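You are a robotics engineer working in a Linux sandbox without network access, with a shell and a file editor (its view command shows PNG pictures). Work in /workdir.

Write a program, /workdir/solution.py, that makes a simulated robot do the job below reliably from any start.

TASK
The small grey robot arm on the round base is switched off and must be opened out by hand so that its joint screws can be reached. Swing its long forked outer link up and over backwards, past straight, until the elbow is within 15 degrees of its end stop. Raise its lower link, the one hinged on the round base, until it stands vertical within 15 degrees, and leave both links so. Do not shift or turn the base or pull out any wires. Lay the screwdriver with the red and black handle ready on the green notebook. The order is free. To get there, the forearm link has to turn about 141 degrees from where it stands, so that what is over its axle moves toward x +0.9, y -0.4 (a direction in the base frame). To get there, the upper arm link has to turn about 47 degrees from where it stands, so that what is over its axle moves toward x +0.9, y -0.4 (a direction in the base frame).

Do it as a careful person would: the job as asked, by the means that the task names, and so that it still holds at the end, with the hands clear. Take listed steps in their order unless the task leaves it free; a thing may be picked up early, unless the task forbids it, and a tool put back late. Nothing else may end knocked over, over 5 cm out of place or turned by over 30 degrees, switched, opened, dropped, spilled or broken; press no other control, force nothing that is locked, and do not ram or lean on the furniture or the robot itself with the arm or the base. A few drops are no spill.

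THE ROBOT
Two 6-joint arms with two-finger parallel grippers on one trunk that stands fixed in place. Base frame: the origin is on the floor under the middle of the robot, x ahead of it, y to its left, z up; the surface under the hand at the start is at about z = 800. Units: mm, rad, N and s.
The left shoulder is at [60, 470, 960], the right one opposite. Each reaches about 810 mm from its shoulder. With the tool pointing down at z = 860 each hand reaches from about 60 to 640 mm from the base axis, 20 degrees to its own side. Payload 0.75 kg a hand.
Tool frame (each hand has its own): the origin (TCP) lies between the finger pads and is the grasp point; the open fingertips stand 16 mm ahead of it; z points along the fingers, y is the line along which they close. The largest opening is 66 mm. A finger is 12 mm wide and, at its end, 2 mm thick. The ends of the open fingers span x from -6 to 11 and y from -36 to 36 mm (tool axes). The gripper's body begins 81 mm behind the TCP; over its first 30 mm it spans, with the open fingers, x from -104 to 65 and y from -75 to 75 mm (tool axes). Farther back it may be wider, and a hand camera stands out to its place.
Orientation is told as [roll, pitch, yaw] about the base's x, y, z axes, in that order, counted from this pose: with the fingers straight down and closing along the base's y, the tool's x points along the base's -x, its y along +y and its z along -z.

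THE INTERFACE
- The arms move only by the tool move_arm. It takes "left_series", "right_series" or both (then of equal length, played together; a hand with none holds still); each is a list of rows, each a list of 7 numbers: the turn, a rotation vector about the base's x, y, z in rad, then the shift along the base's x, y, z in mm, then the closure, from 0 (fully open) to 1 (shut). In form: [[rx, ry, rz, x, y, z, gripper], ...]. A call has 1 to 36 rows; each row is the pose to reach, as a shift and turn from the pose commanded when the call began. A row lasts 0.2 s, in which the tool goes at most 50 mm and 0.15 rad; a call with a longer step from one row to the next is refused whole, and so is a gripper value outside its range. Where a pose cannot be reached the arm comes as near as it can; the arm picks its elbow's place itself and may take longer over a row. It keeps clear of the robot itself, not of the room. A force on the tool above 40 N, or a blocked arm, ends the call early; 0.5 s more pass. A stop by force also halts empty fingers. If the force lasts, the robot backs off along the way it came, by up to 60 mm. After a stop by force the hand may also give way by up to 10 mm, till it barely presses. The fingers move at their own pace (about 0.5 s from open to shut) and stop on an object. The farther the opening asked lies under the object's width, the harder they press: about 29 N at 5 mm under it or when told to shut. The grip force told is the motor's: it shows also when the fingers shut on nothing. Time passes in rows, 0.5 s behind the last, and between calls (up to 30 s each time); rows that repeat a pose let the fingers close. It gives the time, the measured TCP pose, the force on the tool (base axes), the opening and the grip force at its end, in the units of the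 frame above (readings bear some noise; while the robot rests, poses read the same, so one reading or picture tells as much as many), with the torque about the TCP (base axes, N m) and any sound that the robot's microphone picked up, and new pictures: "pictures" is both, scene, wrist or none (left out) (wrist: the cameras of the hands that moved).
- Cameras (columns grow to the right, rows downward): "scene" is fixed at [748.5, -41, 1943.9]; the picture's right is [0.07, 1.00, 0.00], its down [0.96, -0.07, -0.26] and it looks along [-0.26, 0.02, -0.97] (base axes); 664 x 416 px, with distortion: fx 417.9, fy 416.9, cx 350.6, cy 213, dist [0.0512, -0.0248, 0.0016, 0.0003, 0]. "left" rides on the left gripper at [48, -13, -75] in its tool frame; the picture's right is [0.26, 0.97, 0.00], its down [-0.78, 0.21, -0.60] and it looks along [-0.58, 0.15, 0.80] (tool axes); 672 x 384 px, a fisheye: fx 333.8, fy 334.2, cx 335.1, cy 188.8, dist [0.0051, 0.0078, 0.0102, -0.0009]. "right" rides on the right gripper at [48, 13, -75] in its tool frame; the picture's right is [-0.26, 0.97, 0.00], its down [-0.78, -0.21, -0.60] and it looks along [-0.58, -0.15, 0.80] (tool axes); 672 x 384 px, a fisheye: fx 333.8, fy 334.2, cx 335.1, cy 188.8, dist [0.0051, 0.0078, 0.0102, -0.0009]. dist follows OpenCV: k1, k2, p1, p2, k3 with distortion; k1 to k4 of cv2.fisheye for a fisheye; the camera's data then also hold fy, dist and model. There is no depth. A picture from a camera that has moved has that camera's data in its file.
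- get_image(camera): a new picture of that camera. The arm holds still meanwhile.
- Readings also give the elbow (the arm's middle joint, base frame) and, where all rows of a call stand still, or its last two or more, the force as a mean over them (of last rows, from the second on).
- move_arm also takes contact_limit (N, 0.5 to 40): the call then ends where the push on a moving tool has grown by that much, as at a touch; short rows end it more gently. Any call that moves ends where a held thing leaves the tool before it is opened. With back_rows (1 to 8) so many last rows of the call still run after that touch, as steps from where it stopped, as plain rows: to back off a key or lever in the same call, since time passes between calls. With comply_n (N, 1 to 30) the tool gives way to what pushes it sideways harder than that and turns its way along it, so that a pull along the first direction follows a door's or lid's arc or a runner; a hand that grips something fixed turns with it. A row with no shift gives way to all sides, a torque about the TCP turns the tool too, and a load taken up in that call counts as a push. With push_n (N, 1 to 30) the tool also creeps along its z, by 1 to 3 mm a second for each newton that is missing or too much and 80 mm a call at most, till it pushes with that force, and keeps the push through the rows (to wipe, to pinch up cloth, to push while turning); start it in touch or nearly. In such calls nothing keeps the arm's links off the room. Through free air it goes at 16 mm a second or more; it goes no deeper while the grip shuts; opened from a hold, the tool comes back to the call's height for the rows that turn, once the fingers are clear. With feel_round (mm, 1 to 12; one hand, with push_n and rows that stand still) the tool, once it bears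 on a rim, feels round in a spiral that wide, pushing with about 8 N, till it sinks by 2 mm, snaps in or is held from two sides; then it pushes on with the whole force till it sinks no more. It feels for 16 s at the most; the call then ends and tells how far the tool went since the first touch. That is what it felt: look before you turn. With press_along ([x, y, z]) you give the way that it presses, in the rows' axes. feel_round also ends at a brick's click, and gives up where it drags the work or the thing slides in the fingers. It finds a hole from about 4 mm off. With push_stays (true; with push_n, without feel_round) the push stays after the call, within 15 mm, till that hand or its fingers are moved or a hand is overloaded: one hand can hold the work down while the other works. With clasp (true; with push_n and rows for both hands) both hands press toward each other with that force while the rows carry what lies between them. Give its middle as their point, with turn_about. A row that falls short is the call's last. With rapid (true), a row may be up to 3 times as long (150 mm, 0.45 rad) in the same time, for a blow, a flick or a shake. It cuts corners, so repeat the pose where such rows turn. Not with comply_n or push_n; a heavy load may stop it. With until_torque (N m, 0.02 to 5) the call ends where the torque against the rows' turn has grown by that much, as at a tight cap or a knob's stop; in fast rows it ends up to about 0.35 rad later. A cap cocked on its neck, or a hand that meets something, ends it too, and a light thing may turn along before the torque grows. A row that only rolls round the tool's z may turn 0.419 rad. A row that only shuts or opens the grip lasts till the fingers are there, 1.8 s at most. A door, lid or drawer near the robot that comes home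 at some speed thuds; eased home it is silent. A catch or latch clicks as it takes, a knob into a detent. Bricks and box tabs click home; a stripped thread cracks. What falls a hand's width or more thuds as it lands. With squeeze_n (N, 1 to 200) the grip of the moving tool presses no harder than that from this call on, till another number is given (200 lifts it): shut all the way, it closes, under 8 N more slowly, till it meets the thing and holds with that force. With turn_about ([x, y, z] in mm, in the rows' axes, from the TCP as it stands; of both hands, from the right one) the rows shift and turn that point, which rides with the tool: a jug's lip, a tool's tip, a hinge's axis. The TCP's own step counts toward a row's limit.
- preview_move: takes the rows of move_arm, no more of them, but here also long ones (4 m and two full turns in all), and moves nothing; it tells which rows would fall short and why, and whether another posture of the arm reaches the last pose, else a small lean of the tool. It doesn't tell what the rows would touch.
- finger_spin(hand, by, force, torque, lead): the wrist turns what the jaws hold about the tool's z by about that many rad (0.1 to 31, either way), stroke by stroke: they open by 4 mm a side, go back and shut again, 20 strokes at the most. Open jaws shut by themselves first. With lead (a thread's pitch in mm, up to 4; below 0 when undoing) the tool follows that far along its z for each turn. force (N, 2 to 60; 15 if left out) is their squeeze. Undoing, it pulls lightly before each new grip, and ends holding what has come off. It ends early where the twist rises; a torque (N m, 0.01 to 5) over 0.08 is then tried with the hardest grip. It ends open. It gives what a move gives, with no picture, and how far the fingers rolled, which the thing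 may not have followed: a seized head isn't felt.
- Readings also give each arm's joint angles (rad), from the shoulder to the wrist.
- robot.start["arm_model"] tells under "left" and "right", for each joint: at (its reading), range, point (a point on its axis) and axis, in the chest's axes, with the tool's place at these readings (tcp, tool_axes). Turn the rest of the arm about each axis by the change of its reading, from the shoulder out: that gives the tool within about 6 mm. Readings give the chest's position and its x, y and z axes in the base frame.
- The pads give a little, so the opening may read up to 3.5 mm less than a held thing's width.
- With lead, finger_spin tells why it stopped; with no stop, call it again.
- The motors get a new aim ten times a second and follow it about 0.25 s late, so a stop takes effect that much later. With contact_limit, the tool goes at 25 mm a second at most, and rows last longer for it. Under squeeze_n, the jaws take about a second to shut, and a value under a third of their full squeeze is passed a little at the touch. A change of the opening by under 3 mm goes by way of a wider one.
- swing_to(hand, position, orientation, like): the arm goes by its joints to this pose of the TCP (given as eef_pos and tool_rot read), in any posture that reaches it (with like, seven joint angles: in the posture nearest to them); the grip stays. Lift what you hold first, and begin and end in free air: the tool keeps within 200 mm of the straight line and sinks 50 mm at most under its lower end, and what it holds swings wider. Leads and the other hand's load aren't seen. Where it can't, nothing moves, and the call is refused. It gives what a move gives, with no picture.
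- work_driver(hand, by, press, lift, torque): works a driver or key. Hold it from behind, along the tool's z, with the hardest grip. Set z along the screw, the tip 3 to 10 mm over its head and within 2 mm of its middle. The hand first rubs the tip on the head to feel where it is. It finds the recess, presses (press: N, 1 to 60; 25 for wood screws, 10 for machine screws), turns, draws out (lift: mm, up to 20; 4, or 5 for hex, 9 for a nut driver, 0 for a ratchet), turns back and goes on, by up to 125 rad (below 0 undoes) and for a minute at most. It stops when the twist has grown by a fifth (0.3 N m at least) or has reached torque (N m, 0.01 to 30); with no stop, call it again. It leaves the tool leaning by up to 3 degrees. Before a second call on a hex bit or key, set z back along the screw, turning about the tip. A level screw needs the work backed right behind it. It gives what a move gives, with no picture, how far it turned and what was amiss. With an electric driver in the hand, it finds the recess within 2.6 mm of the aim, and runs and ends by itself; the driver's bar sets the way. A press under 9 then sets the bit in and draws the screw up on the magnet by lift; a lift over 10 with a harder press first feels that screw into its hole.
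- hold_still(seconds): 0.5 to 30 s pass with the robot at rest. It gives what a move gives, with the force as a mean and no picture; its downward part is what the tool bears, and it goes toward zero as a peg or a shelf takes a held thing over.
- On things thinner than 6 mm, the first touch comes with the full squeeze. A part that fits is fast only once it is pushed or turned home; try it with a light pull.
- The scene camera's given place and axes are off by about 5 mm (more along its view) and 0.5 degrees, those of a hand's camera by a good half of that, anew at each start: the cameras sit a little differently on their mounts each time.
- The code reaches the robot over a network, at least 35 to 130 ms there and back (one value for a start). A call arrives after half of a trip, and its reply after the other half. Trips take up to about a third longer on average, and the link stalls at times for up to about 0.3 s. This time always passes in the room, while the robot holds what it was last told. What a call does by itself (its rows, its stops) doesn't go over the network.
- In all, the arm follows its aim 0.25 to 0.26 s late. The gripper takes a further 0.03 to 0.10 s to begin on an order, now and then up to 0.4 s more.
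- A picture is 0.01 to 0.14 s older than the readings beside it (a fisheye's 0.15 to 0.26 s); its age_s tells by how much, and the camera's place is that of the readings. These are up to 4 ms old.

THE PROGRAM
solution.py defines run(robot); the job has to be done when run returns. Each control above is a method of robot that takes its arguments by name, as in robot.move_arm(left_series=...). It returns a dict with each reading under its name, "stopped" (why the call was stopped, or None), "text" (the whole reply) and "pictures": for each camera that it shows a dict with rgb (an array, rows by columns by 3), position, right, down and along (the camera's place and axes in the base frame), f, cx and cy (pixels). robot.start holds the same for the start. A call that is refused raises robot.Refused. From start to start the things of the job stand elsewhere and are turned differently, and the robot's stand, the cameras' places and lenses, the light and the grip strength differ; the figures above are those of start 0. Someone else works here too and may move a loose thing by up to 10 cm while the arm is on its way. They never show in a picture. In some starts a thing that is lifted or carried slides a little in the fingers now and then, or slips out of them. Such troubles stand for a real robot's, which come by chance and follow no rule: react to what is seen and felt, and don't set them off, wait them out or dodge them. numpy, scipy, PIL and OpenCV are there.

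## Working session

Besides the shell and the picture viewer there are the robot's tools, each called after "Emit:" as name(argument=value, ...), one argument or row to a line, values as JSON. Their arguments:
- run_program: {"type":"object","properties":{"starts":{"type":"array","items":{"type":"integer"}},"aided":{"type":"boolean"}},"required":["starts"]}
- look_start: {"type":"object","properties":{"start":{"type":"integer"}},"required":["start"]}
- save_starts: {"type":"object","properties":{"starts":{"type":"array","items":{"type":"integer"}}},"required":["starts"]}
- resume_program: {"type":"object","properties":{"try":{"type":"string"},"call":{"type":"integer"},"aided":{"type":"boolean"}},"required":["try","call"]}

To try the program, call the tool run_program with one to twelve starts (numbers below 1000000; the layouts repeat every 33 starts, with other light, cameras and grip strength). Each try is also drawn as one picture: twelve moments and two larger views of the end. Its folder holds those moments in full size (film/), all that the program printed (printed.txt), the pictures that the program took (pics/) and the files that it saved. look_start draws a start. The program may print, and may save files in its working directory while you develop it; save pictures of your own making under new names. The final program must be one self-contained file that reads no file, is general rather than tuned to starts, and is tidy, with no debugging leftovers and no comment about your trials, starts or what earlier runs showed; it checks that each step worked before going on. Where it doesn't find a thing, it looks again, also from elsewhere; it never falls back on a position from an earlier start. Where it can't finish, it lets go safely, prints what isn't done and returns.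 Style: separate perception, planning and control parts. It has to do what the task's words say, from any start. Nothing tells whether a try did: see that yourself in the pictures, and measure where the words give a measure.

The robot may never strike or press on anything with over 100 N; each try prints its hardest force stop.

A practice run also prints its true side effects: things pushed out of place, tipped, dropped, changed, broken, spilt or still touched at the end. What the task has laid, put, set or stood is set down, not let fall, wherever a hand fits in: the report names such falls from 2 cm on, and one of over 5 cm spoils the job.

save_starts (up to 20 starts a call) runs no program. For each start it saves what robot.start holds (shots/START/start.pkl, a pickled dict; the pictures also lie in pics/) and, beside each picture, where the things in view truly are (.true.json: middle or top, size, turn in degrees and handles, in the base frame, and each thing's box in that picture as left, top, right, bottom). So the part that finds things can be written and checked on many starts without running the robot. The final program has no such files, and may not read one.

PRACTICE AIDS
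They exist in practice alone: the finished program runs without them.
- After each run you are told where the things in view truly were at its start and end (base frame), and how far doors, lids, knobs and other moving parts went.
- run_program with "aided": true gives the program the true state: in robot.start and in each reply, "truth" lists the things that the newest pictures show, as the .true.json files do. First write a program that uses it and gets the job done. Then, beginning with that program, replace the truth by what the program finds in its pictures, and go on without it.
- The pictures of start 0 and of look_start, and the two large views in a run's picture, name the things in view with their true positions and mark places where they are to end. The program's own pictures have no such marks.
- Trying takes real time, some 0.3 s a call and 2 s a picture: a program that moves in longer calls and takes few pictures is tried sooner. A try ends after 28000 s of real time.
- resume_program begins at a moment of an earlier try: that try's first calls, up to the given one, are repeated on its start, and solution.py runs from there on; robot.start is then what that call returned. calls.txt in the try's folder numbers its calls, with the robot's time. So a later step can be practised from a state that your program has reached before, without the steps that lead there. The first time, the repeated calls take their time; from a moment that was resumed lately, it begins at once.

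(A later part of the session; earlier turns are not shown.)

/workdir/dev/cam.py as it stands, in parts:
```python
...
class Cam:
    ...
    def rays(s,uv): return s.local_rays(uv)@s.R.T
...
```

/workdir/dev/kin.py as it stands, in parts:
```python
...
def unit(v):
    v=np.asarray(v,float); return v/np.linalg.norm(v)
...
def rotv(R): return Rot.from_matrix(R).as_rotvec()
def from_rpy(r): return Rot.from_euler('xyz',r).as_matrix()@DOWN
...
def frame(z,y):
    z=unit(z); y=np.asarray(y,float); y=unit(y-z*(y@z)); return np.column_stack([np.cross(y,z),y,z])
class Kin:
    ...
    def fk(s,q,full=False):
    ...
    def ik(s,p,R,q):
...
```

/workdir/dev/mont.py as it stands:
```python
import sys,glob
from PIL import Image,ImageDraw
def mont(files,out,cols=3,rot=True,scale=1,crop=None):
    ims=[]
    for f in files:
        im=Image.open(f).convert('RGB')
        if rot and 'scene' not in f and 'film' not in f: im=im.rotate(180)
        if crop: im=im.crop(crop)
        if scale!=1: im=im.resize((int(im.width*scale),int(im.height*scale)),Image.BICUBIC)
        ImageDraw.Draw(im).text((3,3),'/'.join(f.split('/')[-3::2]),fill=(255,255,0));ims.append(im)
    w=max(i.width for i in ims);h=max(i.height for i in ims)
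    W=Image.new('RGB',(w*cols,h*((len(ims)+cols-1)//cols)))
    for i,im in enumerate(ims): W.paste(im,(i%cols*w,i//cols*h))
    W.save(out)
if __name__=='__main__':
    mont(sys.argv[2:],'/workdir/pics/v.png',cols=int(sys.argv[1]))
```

Emit:
run_program(
  starts=[0],
  aided=true,
)

```text
start 0: the program ran to its end; ended at 20 s after 10 calls; force stops 0; side effects: none; picture: runs/005_start0/film.png
truly, at the start (base frame, mm): forearm link middle [696.0, -251.0, 938.0], turned to 39.0 degrees (shut 0.0, open 180.0); upper arm link middle [742.0, -276.0, 903.0], turned to 42.8 degrees (shut 15.0, open 165.0); cross screwdriver middle [368.0, -179.0, 815.0], turned 134.0 degrees; notebook middle [356.0, 222.0, 806.0], turned -10.0 degrees; square usb plug middle [515.0, -282.0, 806.0], turned -90.0 degrees
truly, at the end (base frame, mm): forearm link middle [696.0, -251.0, 938.0], turned to 39.0 degrees (shut 0.0, open 180.0); upper arm link middle [742.0, -276.0, 903.0], turned to 42.8 degrees (shut 15.0, open 165.0); cross screwdriver middle [368.0, -179.0, 815.0], turned 134.0 degrees; notebook middle [356.0, 222.0, 806.0], turned -10.0 degrees; usb cable middle [542.0, 22.0, 803.0]; touchpad menu button middle [616.0, 17.0, 830.0], slid to -0.0 (shut 0.0, open 1.0); touchpad click button middle [616.0, 65.0, 830.0], slid to -0.0 (shut 0.0, open 1.0); touchpad middle [653.0, 41.0, 829.0], slid to -0.0 (shut 0.0, open 0.0); second alt key middle [704.0, -8.0, 829.0], slid to -0.0 (shut 0.0, open 2.0); space bar middle [704.0, 53.0, 829.0], slid to -0.0 (shut 0.0, open 2.0); menu key middle [704.0, -28.0, 829.0], slid to -0.0 (shut 0.0, open 2.0); second control key middle [704.0, -50.0, 829.0], slid to -0.0 (shut 0.0, open 2.0);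 left arrow key middle [704.0, -71.0, 829.0], slid to -0.0 (shut 0.0, open 2.0); letter m key middle [724.0, 19.0, 829.0], slid to -0.0 (shut 0.0, open 2.0); alt key middle [704.0, 114.0, 829.0], slid to -0.0 (shut 0.0, open 2.0); comma key middle [724.0, 0.0, 829.0], slid to -0.0 (shut 0.0, open 2.0)
truly, parts that move: forearm link turns from 0 (shut) to 180 (open) degrees: 39 at the start, 39 to 39 on the way, 39 at the end; upper arm link turns from 15 (shut) to 165 (open) degrees: 42.8 at the start, 42.8 to 42.8 on the way, 42.8 at the end; touchpad menu button slides from 0 (shut) to 1 (open) mm: -0 at the start, -0 to -0 on the way, -0 at the end; touchpad click button slides from 0 (shut) to 1 (open) mm: -0 at the start, -0 to -0 on the way, -0 at the end; touchpad slides from 0 (shut) to 0 (open) mm: -0 at the start, -0 to -0 on the way, -0 at the end; down arrow key slides from 0 (shut) to 2 (open) mm: -0 at the start, -0 to -0 on the way, -0 at the end; left arrow key slides from 0 (shut) to 2 (open) mm: -0 at the start, -0 to -0 on the way, -0 at the end; right arrow key slides from 0 (shut) to 2 (open) mm: -0 at the start, -0 to -0 on the way, -0 at the end
```

```bash
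cd /workdir/dev; python3 - <<'E'
from cam import *
import pickle
L=pickle.load(open('../runs/005_start0/log.pkl','rb'))
o=[]
for i in range(4):
    a=L[2*i]['pictures']['right']['rgb'];b=L[2*i+1]['pictures']['left']['rgb'][::-1,::-1]
    b=cv2.resize(b[60:320,160:520],None,fx=384/260,fy=384/260,interpolation=cv2.INTER_CUBIC)
    o.append((255*(np.hstack([a,b])/255.)**0.6).astype(np.uint8))
cv2.imwrite('../pics/v.png',np.vstack(o)[...,::-1])
E
```

```text
(no output)
```

View /workdir/pics/v.png

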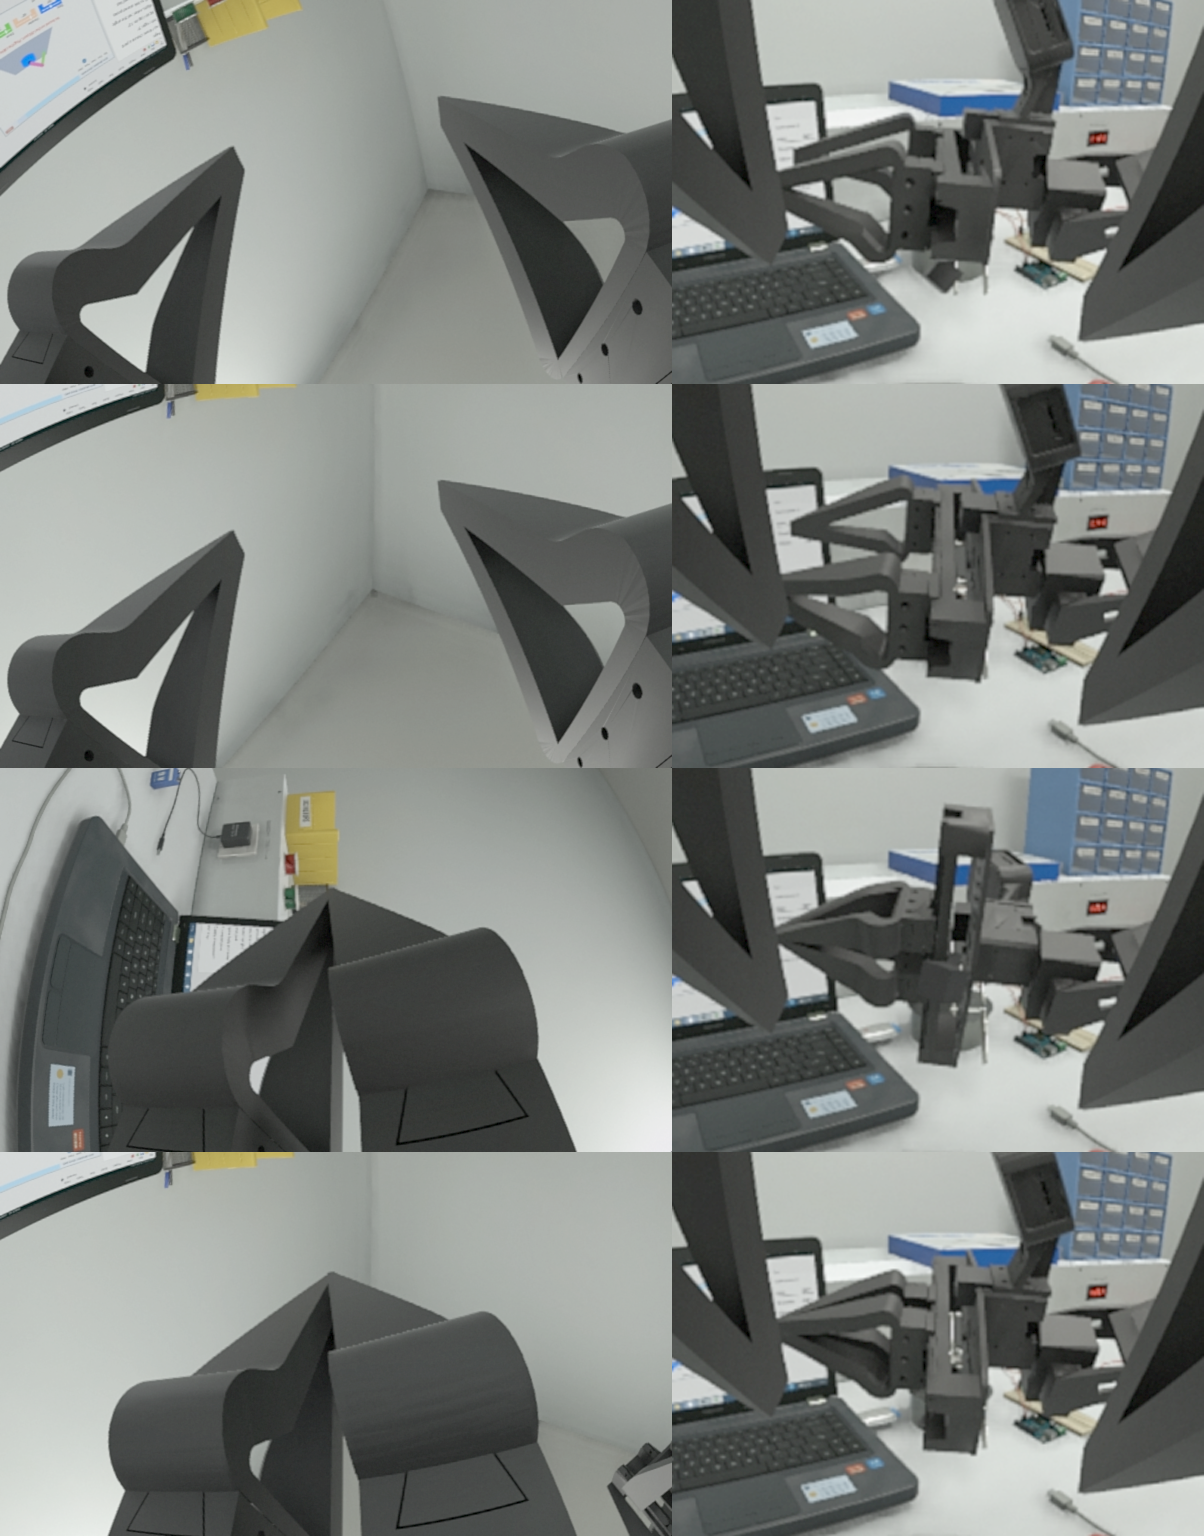

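```bash
cd /workdir/dev; cat ../runs/005_start0/printed.txt; python3 - <<'E'
from cam import *
import pickle
L=pickle.load(open('../runs/005_start0/log.pkl','rb'))
for r in L[::2]: print(r['time_s'],r['right_eef_pos'],r['right_tool_rot'],r['right_joint angles'],r['stopped'],r['text'][:200].split('time_s')[0], r['text'][-200:])
a=Cam(L[2]['pictures']['right']);R=from_rpy(L[2]['right_tool_rot']);p=np.array(L[2]['right_eef_pos'])
o=R.T@(a.p-p)
for y,pts in((-33,[(233,147),(243,170),(215,384),(80,250),(160,200),(137,293),(220,197)]),(33,[(439,97),(441,125),(545,370),(555,157),(500,135),(465,143),(565,220)])):
    for uv in pts:
        d=R.T@a.rays(uv)[0];print(y,uv,(o+d*(y-o[1])/d[1]).round(1))
E
```

```text
9.9 [477.7, 16.5, 1055.9] [0.553, -1.564, 0.442] [0.801, 0.445, 0.0, 1.641, 2.758, 0.541, -2.806] None  right_elbow: [186.9, -338.9, 1205.0]
right joints allow a turn about the tool's z of: [5.76, -0.175]
chest position: [-0.1, -0.0, 960.0]
chest axes: [[1.0, 0.0, 0.0], [0.0, 1.0, 0.0], [0.0, 0.0, 1.0]]
11.1 [476.9, 18.7, 1056.9] [-1.531, -1.291, 2.538] [0.801, 0.447, 0.0, 1.632, 2.731, 0.532, -3.065] None  ulder); short by 1.0 mm and 0.052 rad)
right joints allow a turn about the tool's z of: [6.109, 0.0]
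chest position: [-0.1, -0.0, 960.0]
chest axes: [[1.0, 0.0, 0.0], [0.0, 1.0, 0.0], [0.0, 0.0, 1.0]]
15.3 [480.2, 17.9, 1057.6] [1.579, -0.289, -0.599] [0.808, 0.454, 0.0, 1.63, 2.815, 0.545, -1.58] None  ight_elbow: [188.0, -336.1, 1204.0]
right joints allow a turn about the tool's z of: [4.538, -1.396]
chest position: [-0.1, -0.0, 960.0]
chest axes: [[1.0, 0.0, 0.0], [0.0, 1.0, 0.0], [0.0, 0.0, 1.0]]
19.5 [478.8, 18.6, 1053.4] [-1.504, -1.295, 2.519] [0.796, 0.454, 0.0, 1.627, 2.707, 0.532, -3.042] None  ]
right_elbow: [190.0, -337.9, 1203.0]
right joints allow a turn about the tool's z of: [6.109, 0.0]
chest position: [-0.1, -0.0, 960.0]
chest axes: [[1.0, 0.0, 0.0], [0.0, 1.0, 0.0], [0.0, 0.0, 1.0]]
-33 (233, 147) [  5.7 -33.   17.8]
-33 (243, 170) [ -3.2 -33.   17.2]
-33 (215, 384) [-17.7 -33.  -49.9]
-33 (80, 250) [ 26.7 -33.  -48.2]
-33 (160, 200) [ 18.3 -33.  -25.4]
-33 (137, 293) [ 12.7 -33.  -45.5]
-33 (220, 197) [  1.7 -33.   -3.8]
33 (439, 97) [ 8.5 33.  12.1]
33 (441, 125) [-1.4 33.  13.8]
33 (545, 370) [ -7.2  33.  -59.4]
33 (555, 157) [ 25.   33.  -46.8]
33 (500, 135) [ 18.8  33.  -30.3]
33 (465, 143) [  5.7  33.  -10. ]
33 (565, 220) [ 18.9  33.  -51.1]
```

```bash
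cd /workdir/dev; cat > ctl1.py <<'E'
import pickle
np.set_printoptions(suppress=True,precision=3,linewidth=170)
BAND=np.array([0.004,0.021,0.007,0.004,0.005,0.004])
class Arm:
    def __init__(s,robot,hand,start0=None):
        s.r=robot;s.h=hand;s.last=robot.start;s.k=Kin(start0 or robot.start,hand)
        s.cmd=s.q.copy();s.bias=np.zeros(6);s.g=0.;s.dir=np.zeros(6)
    @property
    def q(s): return np.array(s.last[s.h+'_joint angles'])[s.k.idx]
    def pose(s): return np.array(s.last[s.h+'_eef_pos']),from_rpy(s.last[s.h+'_tool_rot'])
    def send(s,qs,step=30,astep=0.12,hold=0,pictures=None,**kw):
        W=[];q0=s.cmd
        for q in qs:
            p0,R0=s.k.fk(q0);p,R=s.k.fk(q)
            n=max(1,int(np.ceil(max(np.linalg.norm(p-p0)/step,np.linalg.norm(rotv(R@R0.T))/astep,np.abs(q-q0).max()/0.14))))
            W+=[q0+(q-q0)*i/n for i in range(1,n+1)];q0=q
        W+=[W[-1]]*hold
        while W:
            c,W=W[:36],W[36:];p0,R0=s.k.fk(s.cmd)
            rows=[[*map(float,rotv(R@R0.T)),*map(float,p-p0),float(s.g)] for p,R in map(s.k.fk,c)]
            a=dict(kw);a[s.h+'_series']=rows
            if pictures and not W:a['pictures']=pictures
            s.last=s.r.move_arm(**a);s.cmd=c[-1]
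            if 'short by' in s.last['text']: print('SHORT',[l for l in s.last['text'].split('\n') if 'short by' in l])
            if s.last['stopped']:
                print('STOPPED',s.last['stopped']);s.cmd=s.q-s.bias;break
    def step(s,qd,**kw):
        q0=s.q;d=qd-q0
        dr=np.clip(d/0.004,-1,1)
        c=np.clip(qd-s.bias+BAND*dr,s.k.rng[:,0]+.01,s.k.rng[:,1]-.01)
        s.send([c],**kw)
        q=s.q;e=q-s.cmd;moved=np.abs(q-q0)>0.004
        nb=e+BAND*np.sign(q-q0)
        s.bias=np.where(moved,s.bias+0.7*(nb-s.bias),np.clip(s.bias,e-BAND,e+BAND))
        stuck=~moved&(np.abs(d)>0.005);s.bias-=np.where(stuck,0.003*np.sign(d),0)
    def goto(s,p,R,tol=3,n=4,seed=None,**kw):
        qd,e=s.k.ik(np.asarray(p,float),R,s.q if seed is None else seed)
        if e>2: print('IK',e)
        for i in range(n):
            s.step(qd,**kw)
            if np.linalg.norm(s.pose()[0]-p)<tol or s.last['stopped']: break
        return s.pose()[0]-p
E
cat > ex4.py <<'E'
def state(r):
    T={t['name']:t for t in r.get('truth',[])}
    return [T[n]['now'] if n in T else None for n in('forearm link','upper arm link','arm turntable')]+[(T['small robot arm']['centre'],T['small robot arm']['yaw'],T['small robot arm']['tilt']) if 'small robot arm' in T else None]
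def run(robot):
    A=Arm(robot,'right');log=[]
    T={t['name']:t for t in robot.start['truth']}
    S=np.array(T['upper arm link']['pivot']);Ax=unit(T['upper arm link']['axis']);U=np.array([Ax[1],-Ax[0],0]);Z=np.array([0,0,1.])
    rad=np.radians
    def pose(al,ph,r,off,az,pitch,out=0):
        d=-U*np.cos(rad(ph))+Z*np.sin(rad(ph));n=U*np.sin(rad(ph))+Z*np.cos(rad(ph))
        E=S+117.7*(-U*np.cos(rad(al))+Z*np.sin(rad(al)))
        z=np.array([np.cos(rad(az))*np.cos(rad(pitch)),np.sin(rad(az))*np.cos(rad(pitch)),-np.sin(rad(pitch))])
        R=frame(z,np.cross(Z,z))
        return E+r*d-off*n-18.3*Ax+z*(8-out),R
    A.g=1
    p,R=pose(42.8,-53,85,38,72,22,60)
    print(A.goto(p+[0,0,100],R,seed=[0,.5,1.2,1,1,-1.5]))
    for h in(60,30,10,0): print(A.goto(p+[0,0,h],R,n=1))
    for out in(45,30,15,0):
        print(A.goto(*pose(42.8,-53,85,38,72,22,out),n=2))
    r=robot.get_image(camera='right');print(state(r))
    for i,ph in enumerate(np.arange(-60,96,4)):
        f=lambda *v:np.interp(ph,[-53,-25,0,45,88],v)
        e=A.goto(*pose(42.8,ph,f(85,100,105,105,100),23,f(72,64,58,50,45),f(22,15,5,0,0)),n=1,step=10,pictures='both' if i%6==5 else None)
        print(ph,'f=',round(ph+92),e.round(1),state(A.last),A.last['right_wrist_force'],A.q)
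    for i,al in enumerate(np.arange(46,91,3)):
        f=lambda *v:np.interp(al,[43,90],v)
        e=A.goto(*pose(al,al+45,f(100,60),22,f(45,40),0),n=1,step=10,pictures='both' if i%5==4 else None)
        print(al,e.round(1),state(A.last),A.last['right_wrist_force'],A.q)
    p,R=A.pose()
    A.goto(p-U*25,R,n=1);A.goto(p-U*25-R[:,2]*80,R,n=1,pictures='both');print(state(A.last))
E
cat kin.py ctl1.py ex4.py > ../solution.py
```

```text
(no output)
```

Emit:
run_program(
  starts=[0],
  aided=true,
)

```text
start 0: the program ran to its end; ended at 58 s after 68 calls; force stops 0; side effects: none; picture: runs/006_start0/film.png
truly, at the start (base frame, mm): forearm link middle [696.0, -251.0, 938.0], turned to 39.0 degrees (shut 0.0, open 180.0); upper arm link middle [742.0, -276.0, 903.0], turned to 42.8 degrees (shut 15.0, open 165.0); cross screwdriver middle [368.0, -179.0, 815.0], turned 134.0 degrees; notebook middle [356.0, 222.0, 806.0], turned -10.0 degrees; square usb plug middle [515.0, -282.0, 806.0], turned -90.0 degrees
truly, at the end (base frame, mm): forearm link middle [788.0, -291.0, 985.0], turned to 162.2 degrees (shut 0.0, open 180.0); upper arm link middle [763.0, -289.0, 918.0], turned to 106.7 degrees (shut 15.0, open 165.0); cross screwdriver middle [368.0, -179.0, 815.0], turned 134.0 degrees; notebook middle [356.0, 222.0, 806.0], turned -10.0 degrees; elbow servo lead middle [768.0, -312.0, 911.0]; shoulder servo lead middle [772.0, -350.0, 872.0]; red jumper wire middle [722.0, -369.0, 845.0]; arm turntable middle [739.0, -267.0, 862.0], turned to 146.0 degrees (shut 0.0, open 180.0); second shoulder servo lead middle [808.0, -298.0, 857.0]; red power wire middle [718.0, -410.0, 829.0]; base servo lead middle [795.0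, -376.0, 833.0]; controller board middle [657.0, -380.0, 807.0], turned -80.0 degrees; breadboard middle [701.0, -431.0, 804.0], turned -76.0 degrees; board socket middle [620.0, -376.0, 809.0], slid to -0.0 (shut 0.0, open 0.0); red five volt post nut middle [939.0, -436.0, 904.0], turned to 0.0 degrees (shut 0.0, open 360.0); supply rocker switch middle [946.0, -467.0, 937.0], turned to 11.0 degrees (shut -11.0, open 11.0)
truly, parts that move: forearm link turns from 0 (shut) to 180 (open) degrees: 39 at the start, 39 to 162.2 on the way, 162.2 at the end; upper arm link turns from 15 (shut) to 165 (open) degrees: 42.8 at the start, 32.1 to 106.7 on the way, 106.7 at the end; arm turntable turns from 0 (shut) to 180 (open) degrees: 150 at the start, 145.7 to 150 on the way, 146 at the end; board socket slides from 0 (shut) to 0 (open) mm: -0 at the start, -0 to -0 on the way, -0 at the end; right arrow key slides from 0 (shut) to 2 (open) mm: -0 at the start, -0 to -0 on the way, -0 at the end; end key slides from 0 (shut) to 2 (open) mm: -0 at the start, -0 to -0 on the way, -0 at the end; page down key slides from 0 (shut) to 2 (open) mm: -0 at the start, -0 to -0 on the way, -0 at the end; down arrow key slides from 0 (shut) to 2 (open) mm: -0 at the start, -0 to -0 on the way, -0 at the end
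8 f= 160 [ 0.4 -1.9  3.9] [149.8, 66.9, 145.8, None] [-17.1, -3.8, -2.1] [ 0.183  0.52   1.597  2.183  0.819 -2.372]
72 f= 164 [-0.4  1.1  2.3] [149.9, 67.0, 145.8, None] [-17.3, -3.3, 2.0] [ 0.183  0.531  1.574  2.183  0.815 -2.368]
76 f= 168 [-1.   1.9  1.3] [150.2, 67.7, 145.8, None] [-18.1, -2.5, 0.9] [ 0.176  0.538  1.546  2.155  0.799 -2.33 ]
80 f= 172 [-1.4  0.5  0.8] [150.4, 69.6, 145.8, None] [-17.0, -3.7, 2.0] [ 0.169  0.546  1.525  2.149  0.792 -2.318]
84 f= 176 [-0.3  0.6  1.2] [151.2, 70.5, 145.8, None] [-19.4, -2.4, 2.4] [ 0.166  0.555  1.497  2.142  0.771 -2.304]
88 f= 180 [-0.1 -2.9  1.4] [152.8, 72.5, 145.7, None] [-18.6, -2.9, 2.1] [ 0.154  0.565  1.473  2.128  0.764 -2.281]
92 f= 184 [-0.4 -1.9  1.4] [153.1, 73.0, 145.7, None] [-19.5, -2.5, 1.7] [ 0.148  0.581  1.442  2.112  0.763 -2.269]
46 [ 0.9 -0.3  0.4] [153.7, 73.2, 145.7, None] [-19.6, -2.5, 1.9] [ 0.147  0.59   1.414  2.087  0.745 -2.236]
49 [ 0.5 -1.3 -1. ] [154.3, 74.0, 145.7, None] [-19.3, -3.2, 1.7] [ 0.134  0.613  1.372  2.059  0.745 -2.197]
52 [-0.   0.4 -1.6] [154.5, 74.5, 145.7, None] [-20.2, -3.1, 1.4] [ 0.131  0.634  1.333  2.053  0.735 -2.183]
55 [-0.1 -0.1 -1.7] [154.6, 76.9, 145.8, None] [-20.6, -2.8, 0.8] [ 0.122  0.653  1.288  2.021  0.721 -2.145]
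58 [-1.4  0.7 -1.7] [154.7, 78.3, 145.8, None] [-20.3, -2.0, 0.6] [ 0.115  0.674  1.244  1.993  0.716 -2.112]
61 [ 1.5  0.2 -0. ] [154.8, 79.8, 145.8, None] [-21.5, -2.4, 1.5] [ 0.105  0.71   1.173  1.953  0.71  -2.059]
64 [-0.7 -1.7 -0. ] [155.2, 82.5, 145.8, None] [-21.6, -3.0, 0.8] [ 0.096  0.726  1.147  1.953  0.705 -2.056]
67 [ 0.1 -0.5 -0.4] [157.5, 86.8, 146.1, None] [-22.6, -2.2, -0.1] [ 0.089  0.763  1.077  1.902  0.702 -1.99 ]
70 [ 1.  -1.5 -1.3] [157.8, 88.2, 146.1, None] [-24.3, -3.5, 1.0] [ 0.082  0.792  1.025  1.871  0.686 -1.955]
73 [ 0.3  1.4 -0. ] [157.9, 90.5, 146.1, None] [-24.3, -2.5, 1.1] [ 0.079  0.824  0.969  1.854  0.684 -1.932]
76 [-0.7  0.1  0.3] [158.1, 93.1, 146.1, None] [-24.7, -1.2, 1.6] [ 0.072  0.853  0.918  1.833  0.681 -1.901]
79 [ 1.2 -0.5  1.2] [158.2, 96.1, 146.1, None] [-26.0, -2.4, 1.8] [ 0.066  0.892  0.845  1.785  0.665 -1.838]
82 [-0.6  0.6  1.3] [158.3, 98.3, 146.1, None] [-26.4, -1.6, 1.4] [ 0.061  0.923  0.792  1.761  0.665 -1.815]
85 [ 1.3 -0.3 -0.7] [158.6, 101.8, 146.1, None] [-27.9, -1.9, 2.4] [ 0.056  0.974  0.707  1.71   0.656 -1.747]
88 [-1.   1.2  0.4] [158.7, 103.6, 146.0, None] [-26.2, -0.7, 3.0] [ 0.052  1.007  0.649  1.679  0.654 -1.705]
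[162.2, 106.7, 146.0, None]
```

```bash
cd /workdir; head -45 runs/006_start0/printed.txt | cut -c1-150; python3 dev/mont.py 3 $(ls runs/006_start0/pics/*scene.png | tail -9)
```

```text
[ 1.184  0.567 -1.697]
[-3.416 -0.933  0.703]
[-1.516 -0.433 -0.897]
[ 0.584 -1.433  1.703]
[ 0.484 -0.833 -0.597]
[ 0.087 -0.36   1.022]
[ 1.989 -0.588 -0.059]
[-0.509  0.985  0.661]
[-0.107 -0.742 -0.22 ]
[39.0, 42.8, 150.0, ([762.0, -283.0, 824.0], -86.0, 0)]
-60 f= 32 [-0.2 -0.8 -5.5] [39.0, 42.8, 150.0, ([762.0, -283.0, 824.0], -86.0, 0)] [26.7, 3.2, -10.6] [ 0.072  1.049  0.969  1.347  1.077 -1.88 ]
-56 f= 36 [ 0.6 -2.5  0.8] [41.2, 42.8, 149.8, ([762.0, -283.0, 824.0], -86.0, 0)] [27.2, 0.1, -10.5] [ 0.073  1.011  1.026  1.374  1.068 -1.906]
-52 f= 40 [ 1.1 -0.1  2. ] [46.0, 42.8, 148.1, ([762.0, -283.0, 824.0], -86.0, 0)] [25.7, 0.6, -9.0] [ 0.084  0.983  1.07   1.384  1.051 -1.923]
-48 f= 44 [2.1 0.1 1.9] [50.9, 41.5, 147.9, ([762.0, -283.0, 824.0], -86.0, 0)] [24.9, 0.7, -9.3] [ 0.089  0.96   1.129  1.438  1.035 -1.976]
-44 f= 48 [0.6 0.2 1.1] [58.3, 39.4, 147.9, ([762.0, -283.0, 824.0], -86.0, 0)] [24.0, 0.0, -9.1] [ 0.098  0.925  1.21   1.497  1.011 -2.039]
-40 f= 52 [ 0.2 -0.5 -0.5] [64.3, 37.5, 147.9, ([762.0, -283.0, 824.0], -86.0, 0)] [23.0, -0.4, -9.6] [ 0.106  0.895  1.279  1.553  0.99  -2.087]
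-36 f= 56 [-0.1 -1.8 -0.7] [70.4, 36.2, 147.9, ([762.0, -283.0, 824.0], -86.0, 0)] [21.9, 1.1, -9.3] [ 0.112  0.869  1.337  1.604  0.981 -2.136]
-32 f= 60 [ 0.2 -2.2  0.5] [77.4, 35.2, 147.8, ([761.0, -283.0, 824.0], -86.0, 0)] [21.0, 0.9, -9.6] [ 0.122  0.836  1.396  1.66   0.963 -2.176]
-28 f= 64 [-1.2 -1.1 -0.6] [86.0, 32.8, 147.6, ([761.0, -283.0, 824.0], -86.0, 0)] [20.4, 0.6, -10.6] [ 0.133  0.808  1.457  1.721  0.953 -2.234]
-24 f= 68 [ 0.9 -0.4 -2.2] [90.1, 32.2, 147.2, ([760.0, -283.0, 824.0], -87.0, 0)] [20.3, 0.8, -10.5] [ 0.143  0.796  1.492  1.784  0.953 -2.274]
-20 f= 72 [-2.3  3.4 -0.5] [95.0, 32.1, 145.8, ([760.0, -283.0, 824.0], -87.0, 0)] [18.6, 3.4, -10.3] [ 0.155  0.773  1.531  1.826  0.965 -2.309]
-16 f= 76 [-1.4  1.6 -0.6] [98.7, 32.1, 145.8, ([760.0, -283.0, 824.0], -87.0, 0)] [17.4, 1.0, -11.5] [ 0.162  0.749  1.574  1.894  0.963 -2.363]
-12 f= 80 [ 0.9 -0.3 -2.2] [101.9, 32.2, 145.8, ([760.0, -283.0, 824.0], -87.0, 0)] [18.4, 3.3, -11.6] [ 0.164  0.74   1.597  1.939  0.974 -2.391]
-8 f= 84 [ 0.8 -1.8  0.4] [107.7, 32.2, 145.8, ([760.0, -283.0, 824.0], -87.0, 0)] [17.3, 1.8, -11.3] [ 0.171  0.712  1.637  1.998  0.976 -2.428]
-4 f= 88 [ 0.6 -1.4  0.6] [112.4, 32.2, 145.7, ([760.0, -283.0, 824.0], -87.0, 0)] [17.8, 2.6, -11.6] [ 0.176  0.702  1.66   2.047  0.998 -2.457]
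0 f= 92 [ 1.6 -2.4 -1.1] [116.8, 32.2, 145.8, ([759.0, -283.0, 824.0], -87.0, 0)] [19.4, 1.5, -11.7] [ 0.183  0.691  1.681  2.098  1.012 -2.496]
4 f= 96 [-1.3  0.6 -0.7] [122.5, 32.2, 145.8, ([753.0, -280.0, 824.0], -88.0, 0)] [17.3, 0.6, -11.2] [ 0.194  0.665  1.705  2.119  1.005 -2.499]
8 f= 100 [-0.8  0.  -0.6] [128.0, 32.3, 145.9, ([751.0, -280.0, 824.0], -88.0, 0)] [18.3, 1.0, -11.7] [ 0.199  0.644  1.716  2.133  0.991 -2.503]
12 f= 104 [ 0.8 -0.8  0.1] [134.2, 32.4, 145.8, ([750.0, -279.0, 824.0], -88.0, 0)] [17.2, 0.6, -12.4] [ 0.201  0.625  1.721  2.145  0.979 -2.496]
16 f= 108 [ 0.2 -0.1 -0.4] [138.9, 32.9, 145.9, ([746.0, -278.0, 824.0], -88.0, 0)] [17.9, 1.5, -12.5] [ 0.206  0.609  1.73   2.166  0.97  -2.501]
20 f= 112 [ 0.2 -0.5  0.8] [143.1, 34.0, 145.9, ([743.0, -277.0, 824.0], -89.0, 0)] [17.1, 2.2, -12.2] [ 0.206  0.592  1.733  2.173  0.963 -2.498]
24 f= 116 [-0.1 -0.7 -1.1] [145.2, 35.1, 145.9, ([742.0, -276.0, 824.0], -89.0, 0)] [17.8, 0.9, -13.2] [ 0.209  0.581  1.74   2.199  0.962 -2.505]
28 f= 120 [ 0.4 -1.1 -0.8] [146.6, 37.3, 145.8, ([739.0, -275.0, 824.0], -89.0, 0)] [4.3, -2.3, -12.9] [ 0.211  0.564  1.738  2.206  0.941 -2.494]
32 f= 124 [ 0.2  0.  -1.2] [147.4, 39.6, 145.8, ([736.0, -274.0, 824.0], -90.0, 0)] [1.5, -0.4, -13.7] [ 0.211  0.555  1.731  2.204  0.934 -2.491]
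36 f= 128 [ 0.5 -0.9 -0.1] [148.1, 42.5, 145.8, ([732.0, -273.0, 824.0], -90.0, 0)] [11.8, 0.8, -12.0] [ 0.211  0.543  1.731  2.227  0.925 -2.487]
40 f= 132 [ 0.9 -0.5 -1.9] [148.3, 44.6, 145.8, ([731.0, -272.0, 824.0], -91.0, 0)] [1.8, -2.8, -14.2] [ 0.213  0.538  1.721  2.234  0.911 -2.489]
44 f= 136 [-1.1  0.3 -1.6] [148.7, 47.3, 145.8, ([726.0, -270.0, 824.0], -91.0, 0)] [5.2, 0.5, -14.0] [ 0.211  0.531  1.717  2.244  0.909 -2.482]
48 f= 140 [-1.  -0.2 -1.8] [148.9, 49.9, 145.8, ([724.0, -269.0, 824.0], -92.0, 0)] [1.7, -1.3, -14.9] [ 0.208  0.524  1.702  2.234  0.892 -2.473]
52 f= 144 [ 0.4 -0.9 -1.9] [149.0, 52.5, 145.8, ([724.0, -268.0, 824.0], -93.0, 0)] [1.9, -1.2, -13.6] [ 0.202  0.522  1.681  2.222  0.873 -2.447]
56 f= 148 [-0.1  0.2 -1.1] [149.3, 55.4, 145.8, None] [0.9, -0.3, -13.3] [ 0.199  0.52   1.66   2.208  0.86  -2.424]
60 f= 152 [ 0.3  0.7 -1.5] [149.5, 57.8, 145.8, None] [-2.9, -0.7, -8.7] [ 0.199  0.52   1.642  2.206  0.84  -2.405]
64 f= 156 [ 0.3 -0.6  0.8] [149.7, 61.9, 145.8, None] [-10.1, -2.0, -6.6] [ 0.19   0.52   1.62   2.194  0.829 -2.388]
68 f= 160 [ 0.4 -1.9  3.9] [149.8, 66.9, 145.8, None] [-17.1, -3.8, -2.1] [ 0.183  0.52   1.597  2.183  0.819 -2.372]
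72 f= 164 [-0.4  1.1  2.3] [149.9, 67.0, 145.8, None] [-17.3, -3.3, 2.0] [ 0.183  0.531  1.574  2.183  0.815 -2.368]
76 f= 168 [-1.   1.9  1.3] [150.2, 67.7, 145.8, None] [-18.1, -2.5, 0.9] [ 0.176  0.538  1.546  2.155  0.799 -2.33 ]
```

View /workdir/pics/v.png

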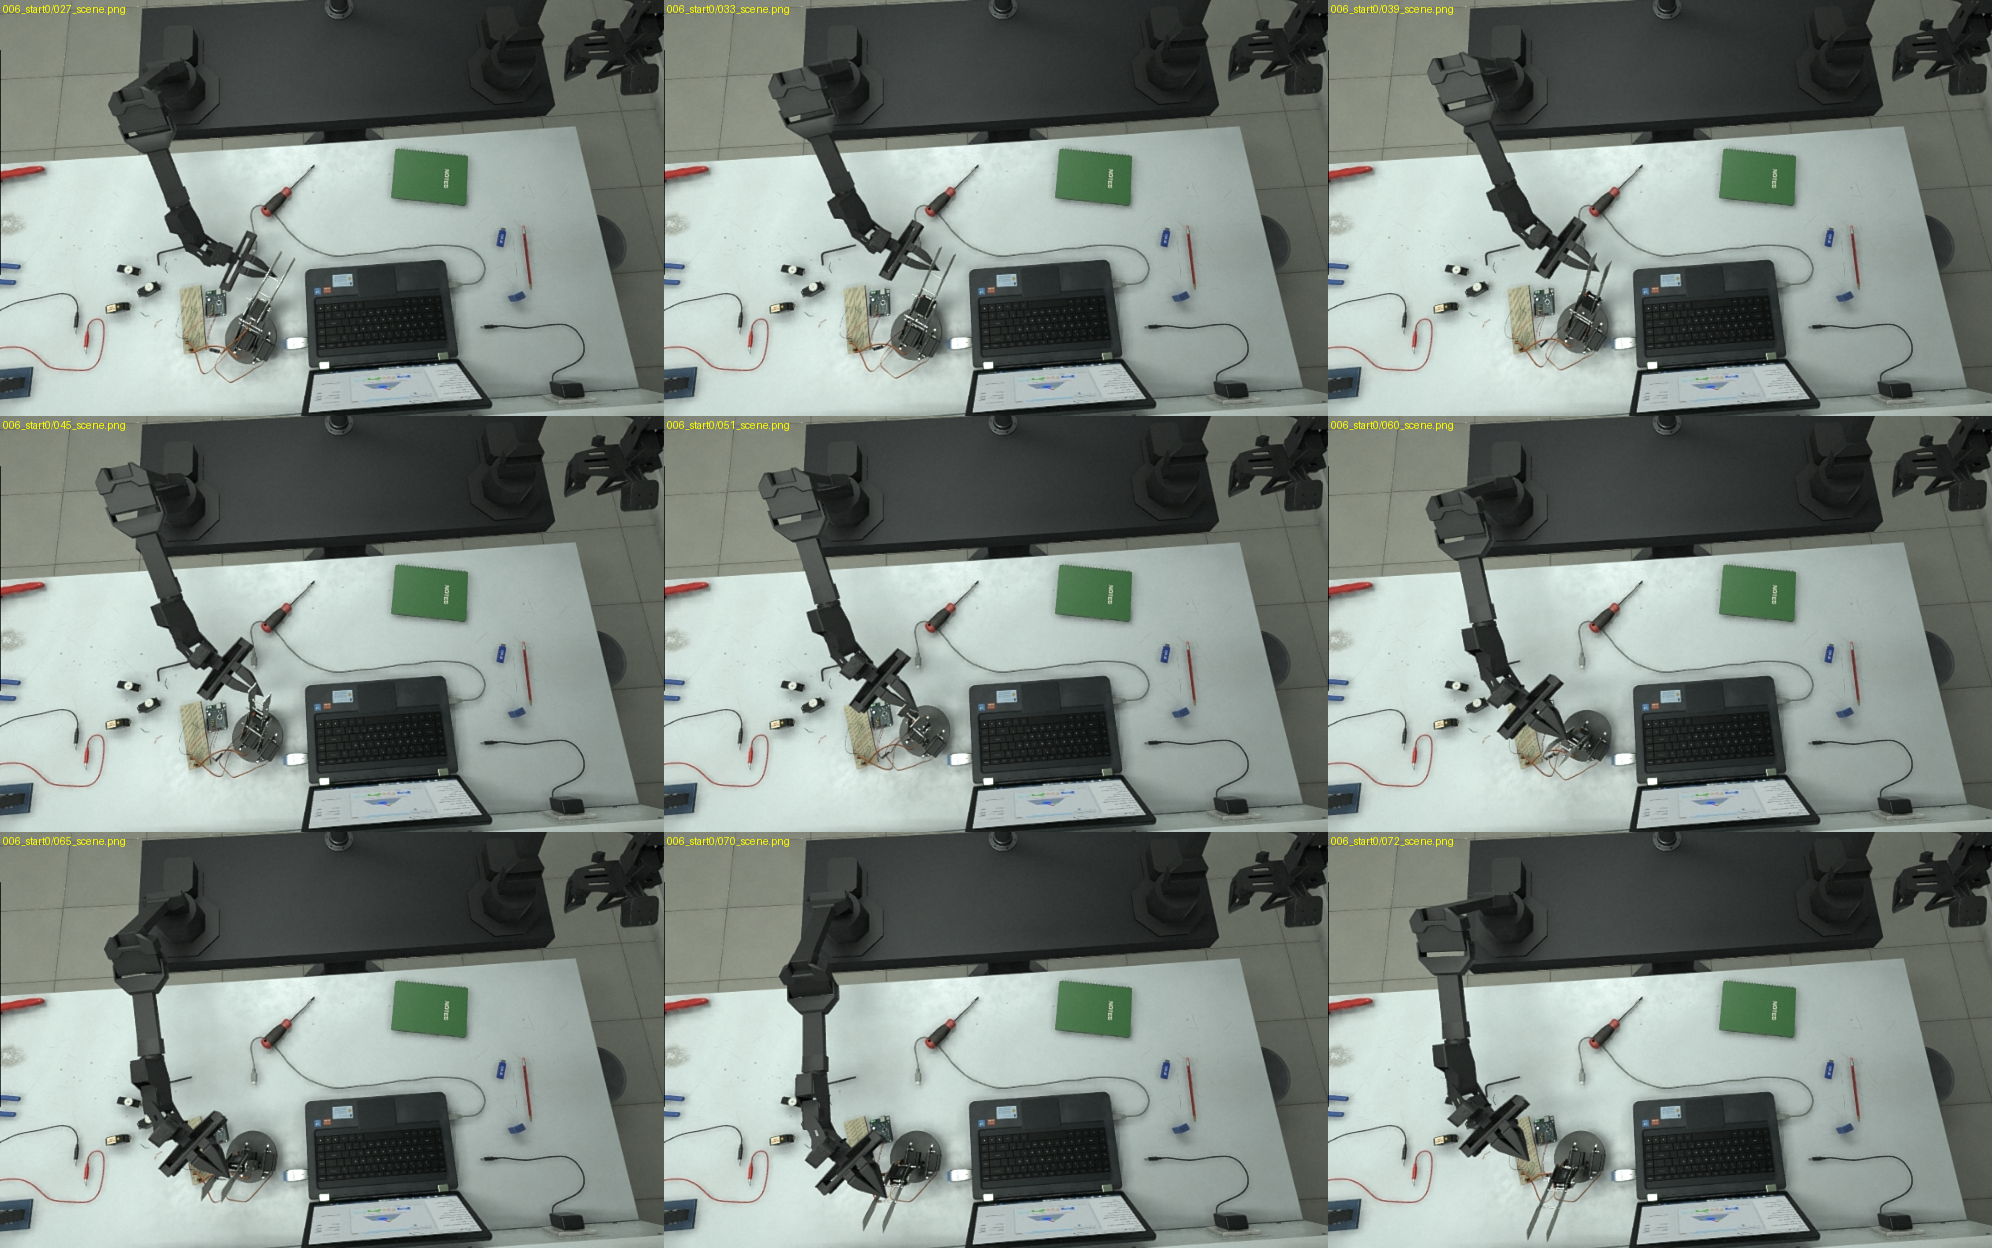

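```bash
cd /workdir/dev; cat > ex5.py <<'E'
import os
def state(r):
    T={t['name']:t for t in r.get('truth',[])}
    return [T[n]['now'] if n in T else None for n in('forearm link','upper arm link','arm turntable')]+[(T['small robot arm']['centre'],T['small robot arm']['yaw'],T['small robot arm']['tilt']) if 'small robot arm' in T else None]
def run(robot):
    print(os.getcwd())
    A=Arm(robot,'right');log=[]
    T={t['name']:t for t in robot.start['truth']}
    S=np.array(T['upper arm link']['pivot']);Ax=unit(T['upper arm link']['axis']);U=np.array([Ax[1],-Ax[0],0]);Z=np.array([0,0,1.])
    rad=np.radians
    def pose(al,ph,r,gap,td,tn,out=0):
        d=-U*np.cos(rad(ph))+Z*np.sin(rad(ph));n=U*np.sin(rad(ph))+Z*np.cos(rad(ph))
        E=S+117.7*(-U*np.cos(rad(al))+Z*np.sin(rad(al)))
        R=frame(Ax+np.tan(rad(td))*d+np.tan(rad(tn))*n,n)
        return E+r*d-(12.2+gap)*n-18.3*Ax-R@[2.5,-33,out-4],R
    def show(ph,e): print(ph,'f=',round(ph+92),e.round(1),state(A.last),A.q.round(2))
    p,R=pose(42.8,-53,92,12,25,0,50)
    print(A.goto(p+[0,0,100],R,seed=[0,.5,1.2,1,1,-1.5]))
    for h in(60,30,10,0): A.goto(p+[0,0,h],R,n=1)
    log.append(robot.get_image(camera='right'))
    for out in(35,20,10,0): A.goto(*pose(42.8,-53,92,12,25,0,out),n=2)
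    log.append(robot.get_image(camera='right'))
    for ph in np.arange(-57,-16,4): show(ph,A.goto(*pose(42.8,ph,92,0,np.interp(ph,[-53,-17],[25,10]),0),n=1,step=10))
    for r in(92,105,118): show(ph,A.goto(*pose(42.8,ph,r,8,10,0),n=1,step=10))
    for i,ph in enumerate(np.arange(-17,96,4)):
        show(ph,A.goto(*pose(42.8,ph,118,0,np.interp(ph,[-17,10],[10,0]),np.interp(ph,[0,88],[0,12])),n=1,step=10,pictures='wrist' if i%4==3 else None))
        if i%4==3: log.append(A.last)
    p,R=A.pose()
    A.goto(p-U*15,R,n=1);A.goto(p-U*15-R[:,2]*80,R,n=1,pictures='both');print(state(A.last))
    pickle.dump(log,open('log.pkl','wb'))
E
cat kin.py ctl1.py ex5.py > ../solution.py
```

```text
(no output)
```

Emit:
run_program(
  starts=[0],
  aided=true,
)

```text
start 0: the program ran to its end; ended at 51 s after 59 calls; force stops 0; side effects: none; picture: runs/007_start0/film.png
truly, at the start (base frame, mm): forearm link middle [696.0, -251.0, 938.0], turned to 39.0 degrees (shut 0.0, open 180.0); upper arm link middle [742.0, -276.0, 903.0], turned to 42.8 degrees (shut 15.0, open 165.0); cross screwdriver middle [368.0, -179.0, 815.0], turned 134.0 degrees; notebook middle [356.0, 222.0, 806.0], turned -10.0 degrees; square usb plug middle [515.0, -282.0, 806.0], turned -90.0 degrees
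truly, at the end (base frame, mm): forearm link middle [703.0, -258.0, 958.0], turned to 180.0 degrees (shut 0.0, open 180.0); upper arm link middle [743.0, -278.0, 904.0], turned to 45.1 degrees (shut 15.0, open 165.0); cross screwdriver middle [368.0, -179.0, 815.0], turned 134.0 degrees; notebook middle [356.0, 222.0, 806.0], turned -10.0 degrees; elbow servo lead middle [732.0, -299.0, 907.0]; red jumper wire middle [732.0, -380.0, 846.0]; shoulder servo lead middle [785.0, -360.0, 867.0]; brown jumper wire middle [732.0, -378.0, 844.0]; arm turntable middle [774.0, -271.0, 862.0], turned to 153.3 degrees (shut 0.0, open 180.0); red power wire middle [723.0, -420.0, 830.0]; board socket middle [631.0, -374.0, 809.0], slid to -0.0 (shut 0.0, open 0.0); reset button middle [638.0, -362.0, 807.0], slid to -0.0 (shut 0.0, open 1.0); controller board middle [667.0, -383.0, 807.0], turned -87.0 degrees; small robot arm middle [762.0, -283.0, 824.0], turned -86.0 degrees; second shoulder servo lead middle [829.0, -319.0, 856.0]; base servo lead middle [802.0, -395.0, 833.0]
truly, parts that move: forearm link turns from 0 (shut) to 180 (open) degrees: 39 at the start, 39 to 180 on the way, 180 at the end; upper arm link turns from 15 (shut) to 165 (open) degrees: 42.8 at the start, 42.8 to 45.1 on the way, 45.1 at the end; arm turntable turns from 0 (shut) to 180 (open) degrees: 150 at the start, 149.5 to 153.3 on the way, 153.3 at the end; board socket slides from 0 (shut) to 0 (open) mm: -0 at the start, -0 to -0 on the way, -0 at the end; right arrow key slides from 0 (shut) to 2 (open) mm: -0 at the start, -0 to -0 on the way, -0 at the end; end key slides from 0 (shut) to 2 (open) mm: -0 at the start, -0 to -0 on the way, -0 at the end; down arrow key slides from 0 (shut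) to 2 (open) mm: -0 at the start, -0 to -0 on the way, -0 at the end; page down key slides from 0 (shut) to 2 (open) mm: -0 at the start, -0 to -0 on the way, -0 at the end
 0.4 0.5] [109.2, 43.2, 149.6, ([762.0, -283.0, 824.0], -86.0, 0)] [ 0.15  0.6   1.62  1.99  1.13 -0.5 ]
19 f= 111 [0.1 0.6 1.1] [113.3, 43.2, 149.6, ([762.0, -283.0, 824.0], -86.0, 0)] [ 0.15  0.59  1.62  2.01  1.12 -0.42]
23 f= 115 [0.4 0.6 1.1] [117.3, 43.2, 149.6, ([762.0, -283.0, 824.0], -86.0, 0)] [ 0.14  0.59  1.6   2.    1.12 -0.34]
27 f= 119 [ 0.1 -0.8 -2. ] [119.9, 43.2, 150.1, ([762.0, -283.0, 824.0], -86.0, 0)] [ 0.14  0.59  1.59  2.    1.12 -0.25]
31 f= 123 [ 0.2 -1.2  0.3] [124.8, 43.2, 150.2, ([762.0, -283.0, 824.0], -86.0, 0)] [ 0.13  0.58  1.57  2.    1.1  -0.17]
35 f= 127 [-0.3 -0.5  0.4] [128.4, 43.3, 150.2, ([762.0, -283.0, 824.0], -86.0, 0)] [ 0.13  0.58  1.55  2.    1.1  -0.08]
39 f= 131 [-0.2  0.7  3.7] [133.0, 43.3, 150.2, ([762.0, -283.0, 824.0], -86.0, 0)] [0.13 0.58 1.53 2.   1.09 0.  ]
43 f= 135 [-0.4  1.  -0. ] [135.7, 43.3, 150.3, ([762.0, -283.0, 824.0], -86.0, 0)] [0.12 0.59 1.5  1.99 1.08 0.1 ]
47 f= 139 [1.  0.8 1.4] [140.3, 43.3, 150.3, ([762.0, -283.0, 824.0], -86.0, 0)] [0.12 0.59 1.48 1.99 1.06 0.19]
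51 f= 143 [ 0.1 -0.2  1.8] [143.9, 43.3, 150.5, ([762.0, -283.0, 824.0], -86.0, 0)] [0.11 0.6  1.46 1.99 1.05 0.26]
55 f= 147 [-0.3  0.3 -3.1] [146.2, 43.3, 150.8, ([762.0, -283.0, 824.0], -86.0, 0)] [0.1  0.61 1.44 1.98 1.04 0.36]
59 f= 151 [0.7 0.  0.1] [151.1, 43.4, 150.8, ([762.0, -283.0, 824.0], -86.0, 0)] [0.1  0.61 1.41 1.97 1.01 0.44]
63 f= 155 [ 0.7 -4.  -1.9] [155.1, 43.4, 151.9, ([762.0, -283.0, 824.0], -86.0, 0)] [0.09 0.62 1.38 1.96 1.01 0.53]
67 f= 159 [ 0.6 -1.5 -1.3] [158.4, 43.4, 151.9, ([762.0, -283.0, 824.0], -86.0, 0)] [0.09 0.63 1.35 1.94 0.98 0.63]
71 f= 163 [ 0.3 -0.4 -0.8] [161.8, 43.4, 151.9, ([762.0, -283.0, 824.0], -86.0, 0)] [0.08 0.64 1.32 1.93 0.96 0.72]
75 f= 167 [-0.3 -0.9 -0.4] [165.3, 43.4, 152.5, ([762.0, -283.0, 824.0], -86.0, 0)] [0.08 0.65 1.28 1.91 0.96 0.82]
79 f= 171 [-0.1  0.3 -0.4] [169.0, 43.5, 152.5, ([762.0, -283.0, 824.0], -86.0, 0)] [0.07 0.67 1.25 1.89 0.94 0.92]
83 f= 175 [-0.1 -0.5 -0.4] [172.6, 43.5, 153.0, ([762.0, -283.0, 824.0], -86.0, 0)] [0.06 0.69 1.22 1.87 0.92 1.01]
87 f= 179 [ 0.6 -0.7  0.1] [176.7, 43.5, 153.1, ([762.0, -283.0, 824.0], -86.0, 0)] [0.06 0.7  1.17 1.83 0.9  1.12]
91 f= 183 [-0.5  0.4  0.5] [179.8, 43.5, 153.1, ([762.0, -283.0, 824.0], -86.0, 0)] [0.05 0.72 1.13 1.8  0.89 1.22]
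95 f= 187 [-2.2  3.   1.5] [180.0, 45.0, 153.2, ([762.0, -283.0, 824.0], -86.0, 0)] [0.05 0.74 1.08 1.76 0.89 1.34]
[180.0, 45.1, 153.3, ([762.0, -283.0, 824.0], -86.0, 0)]
```

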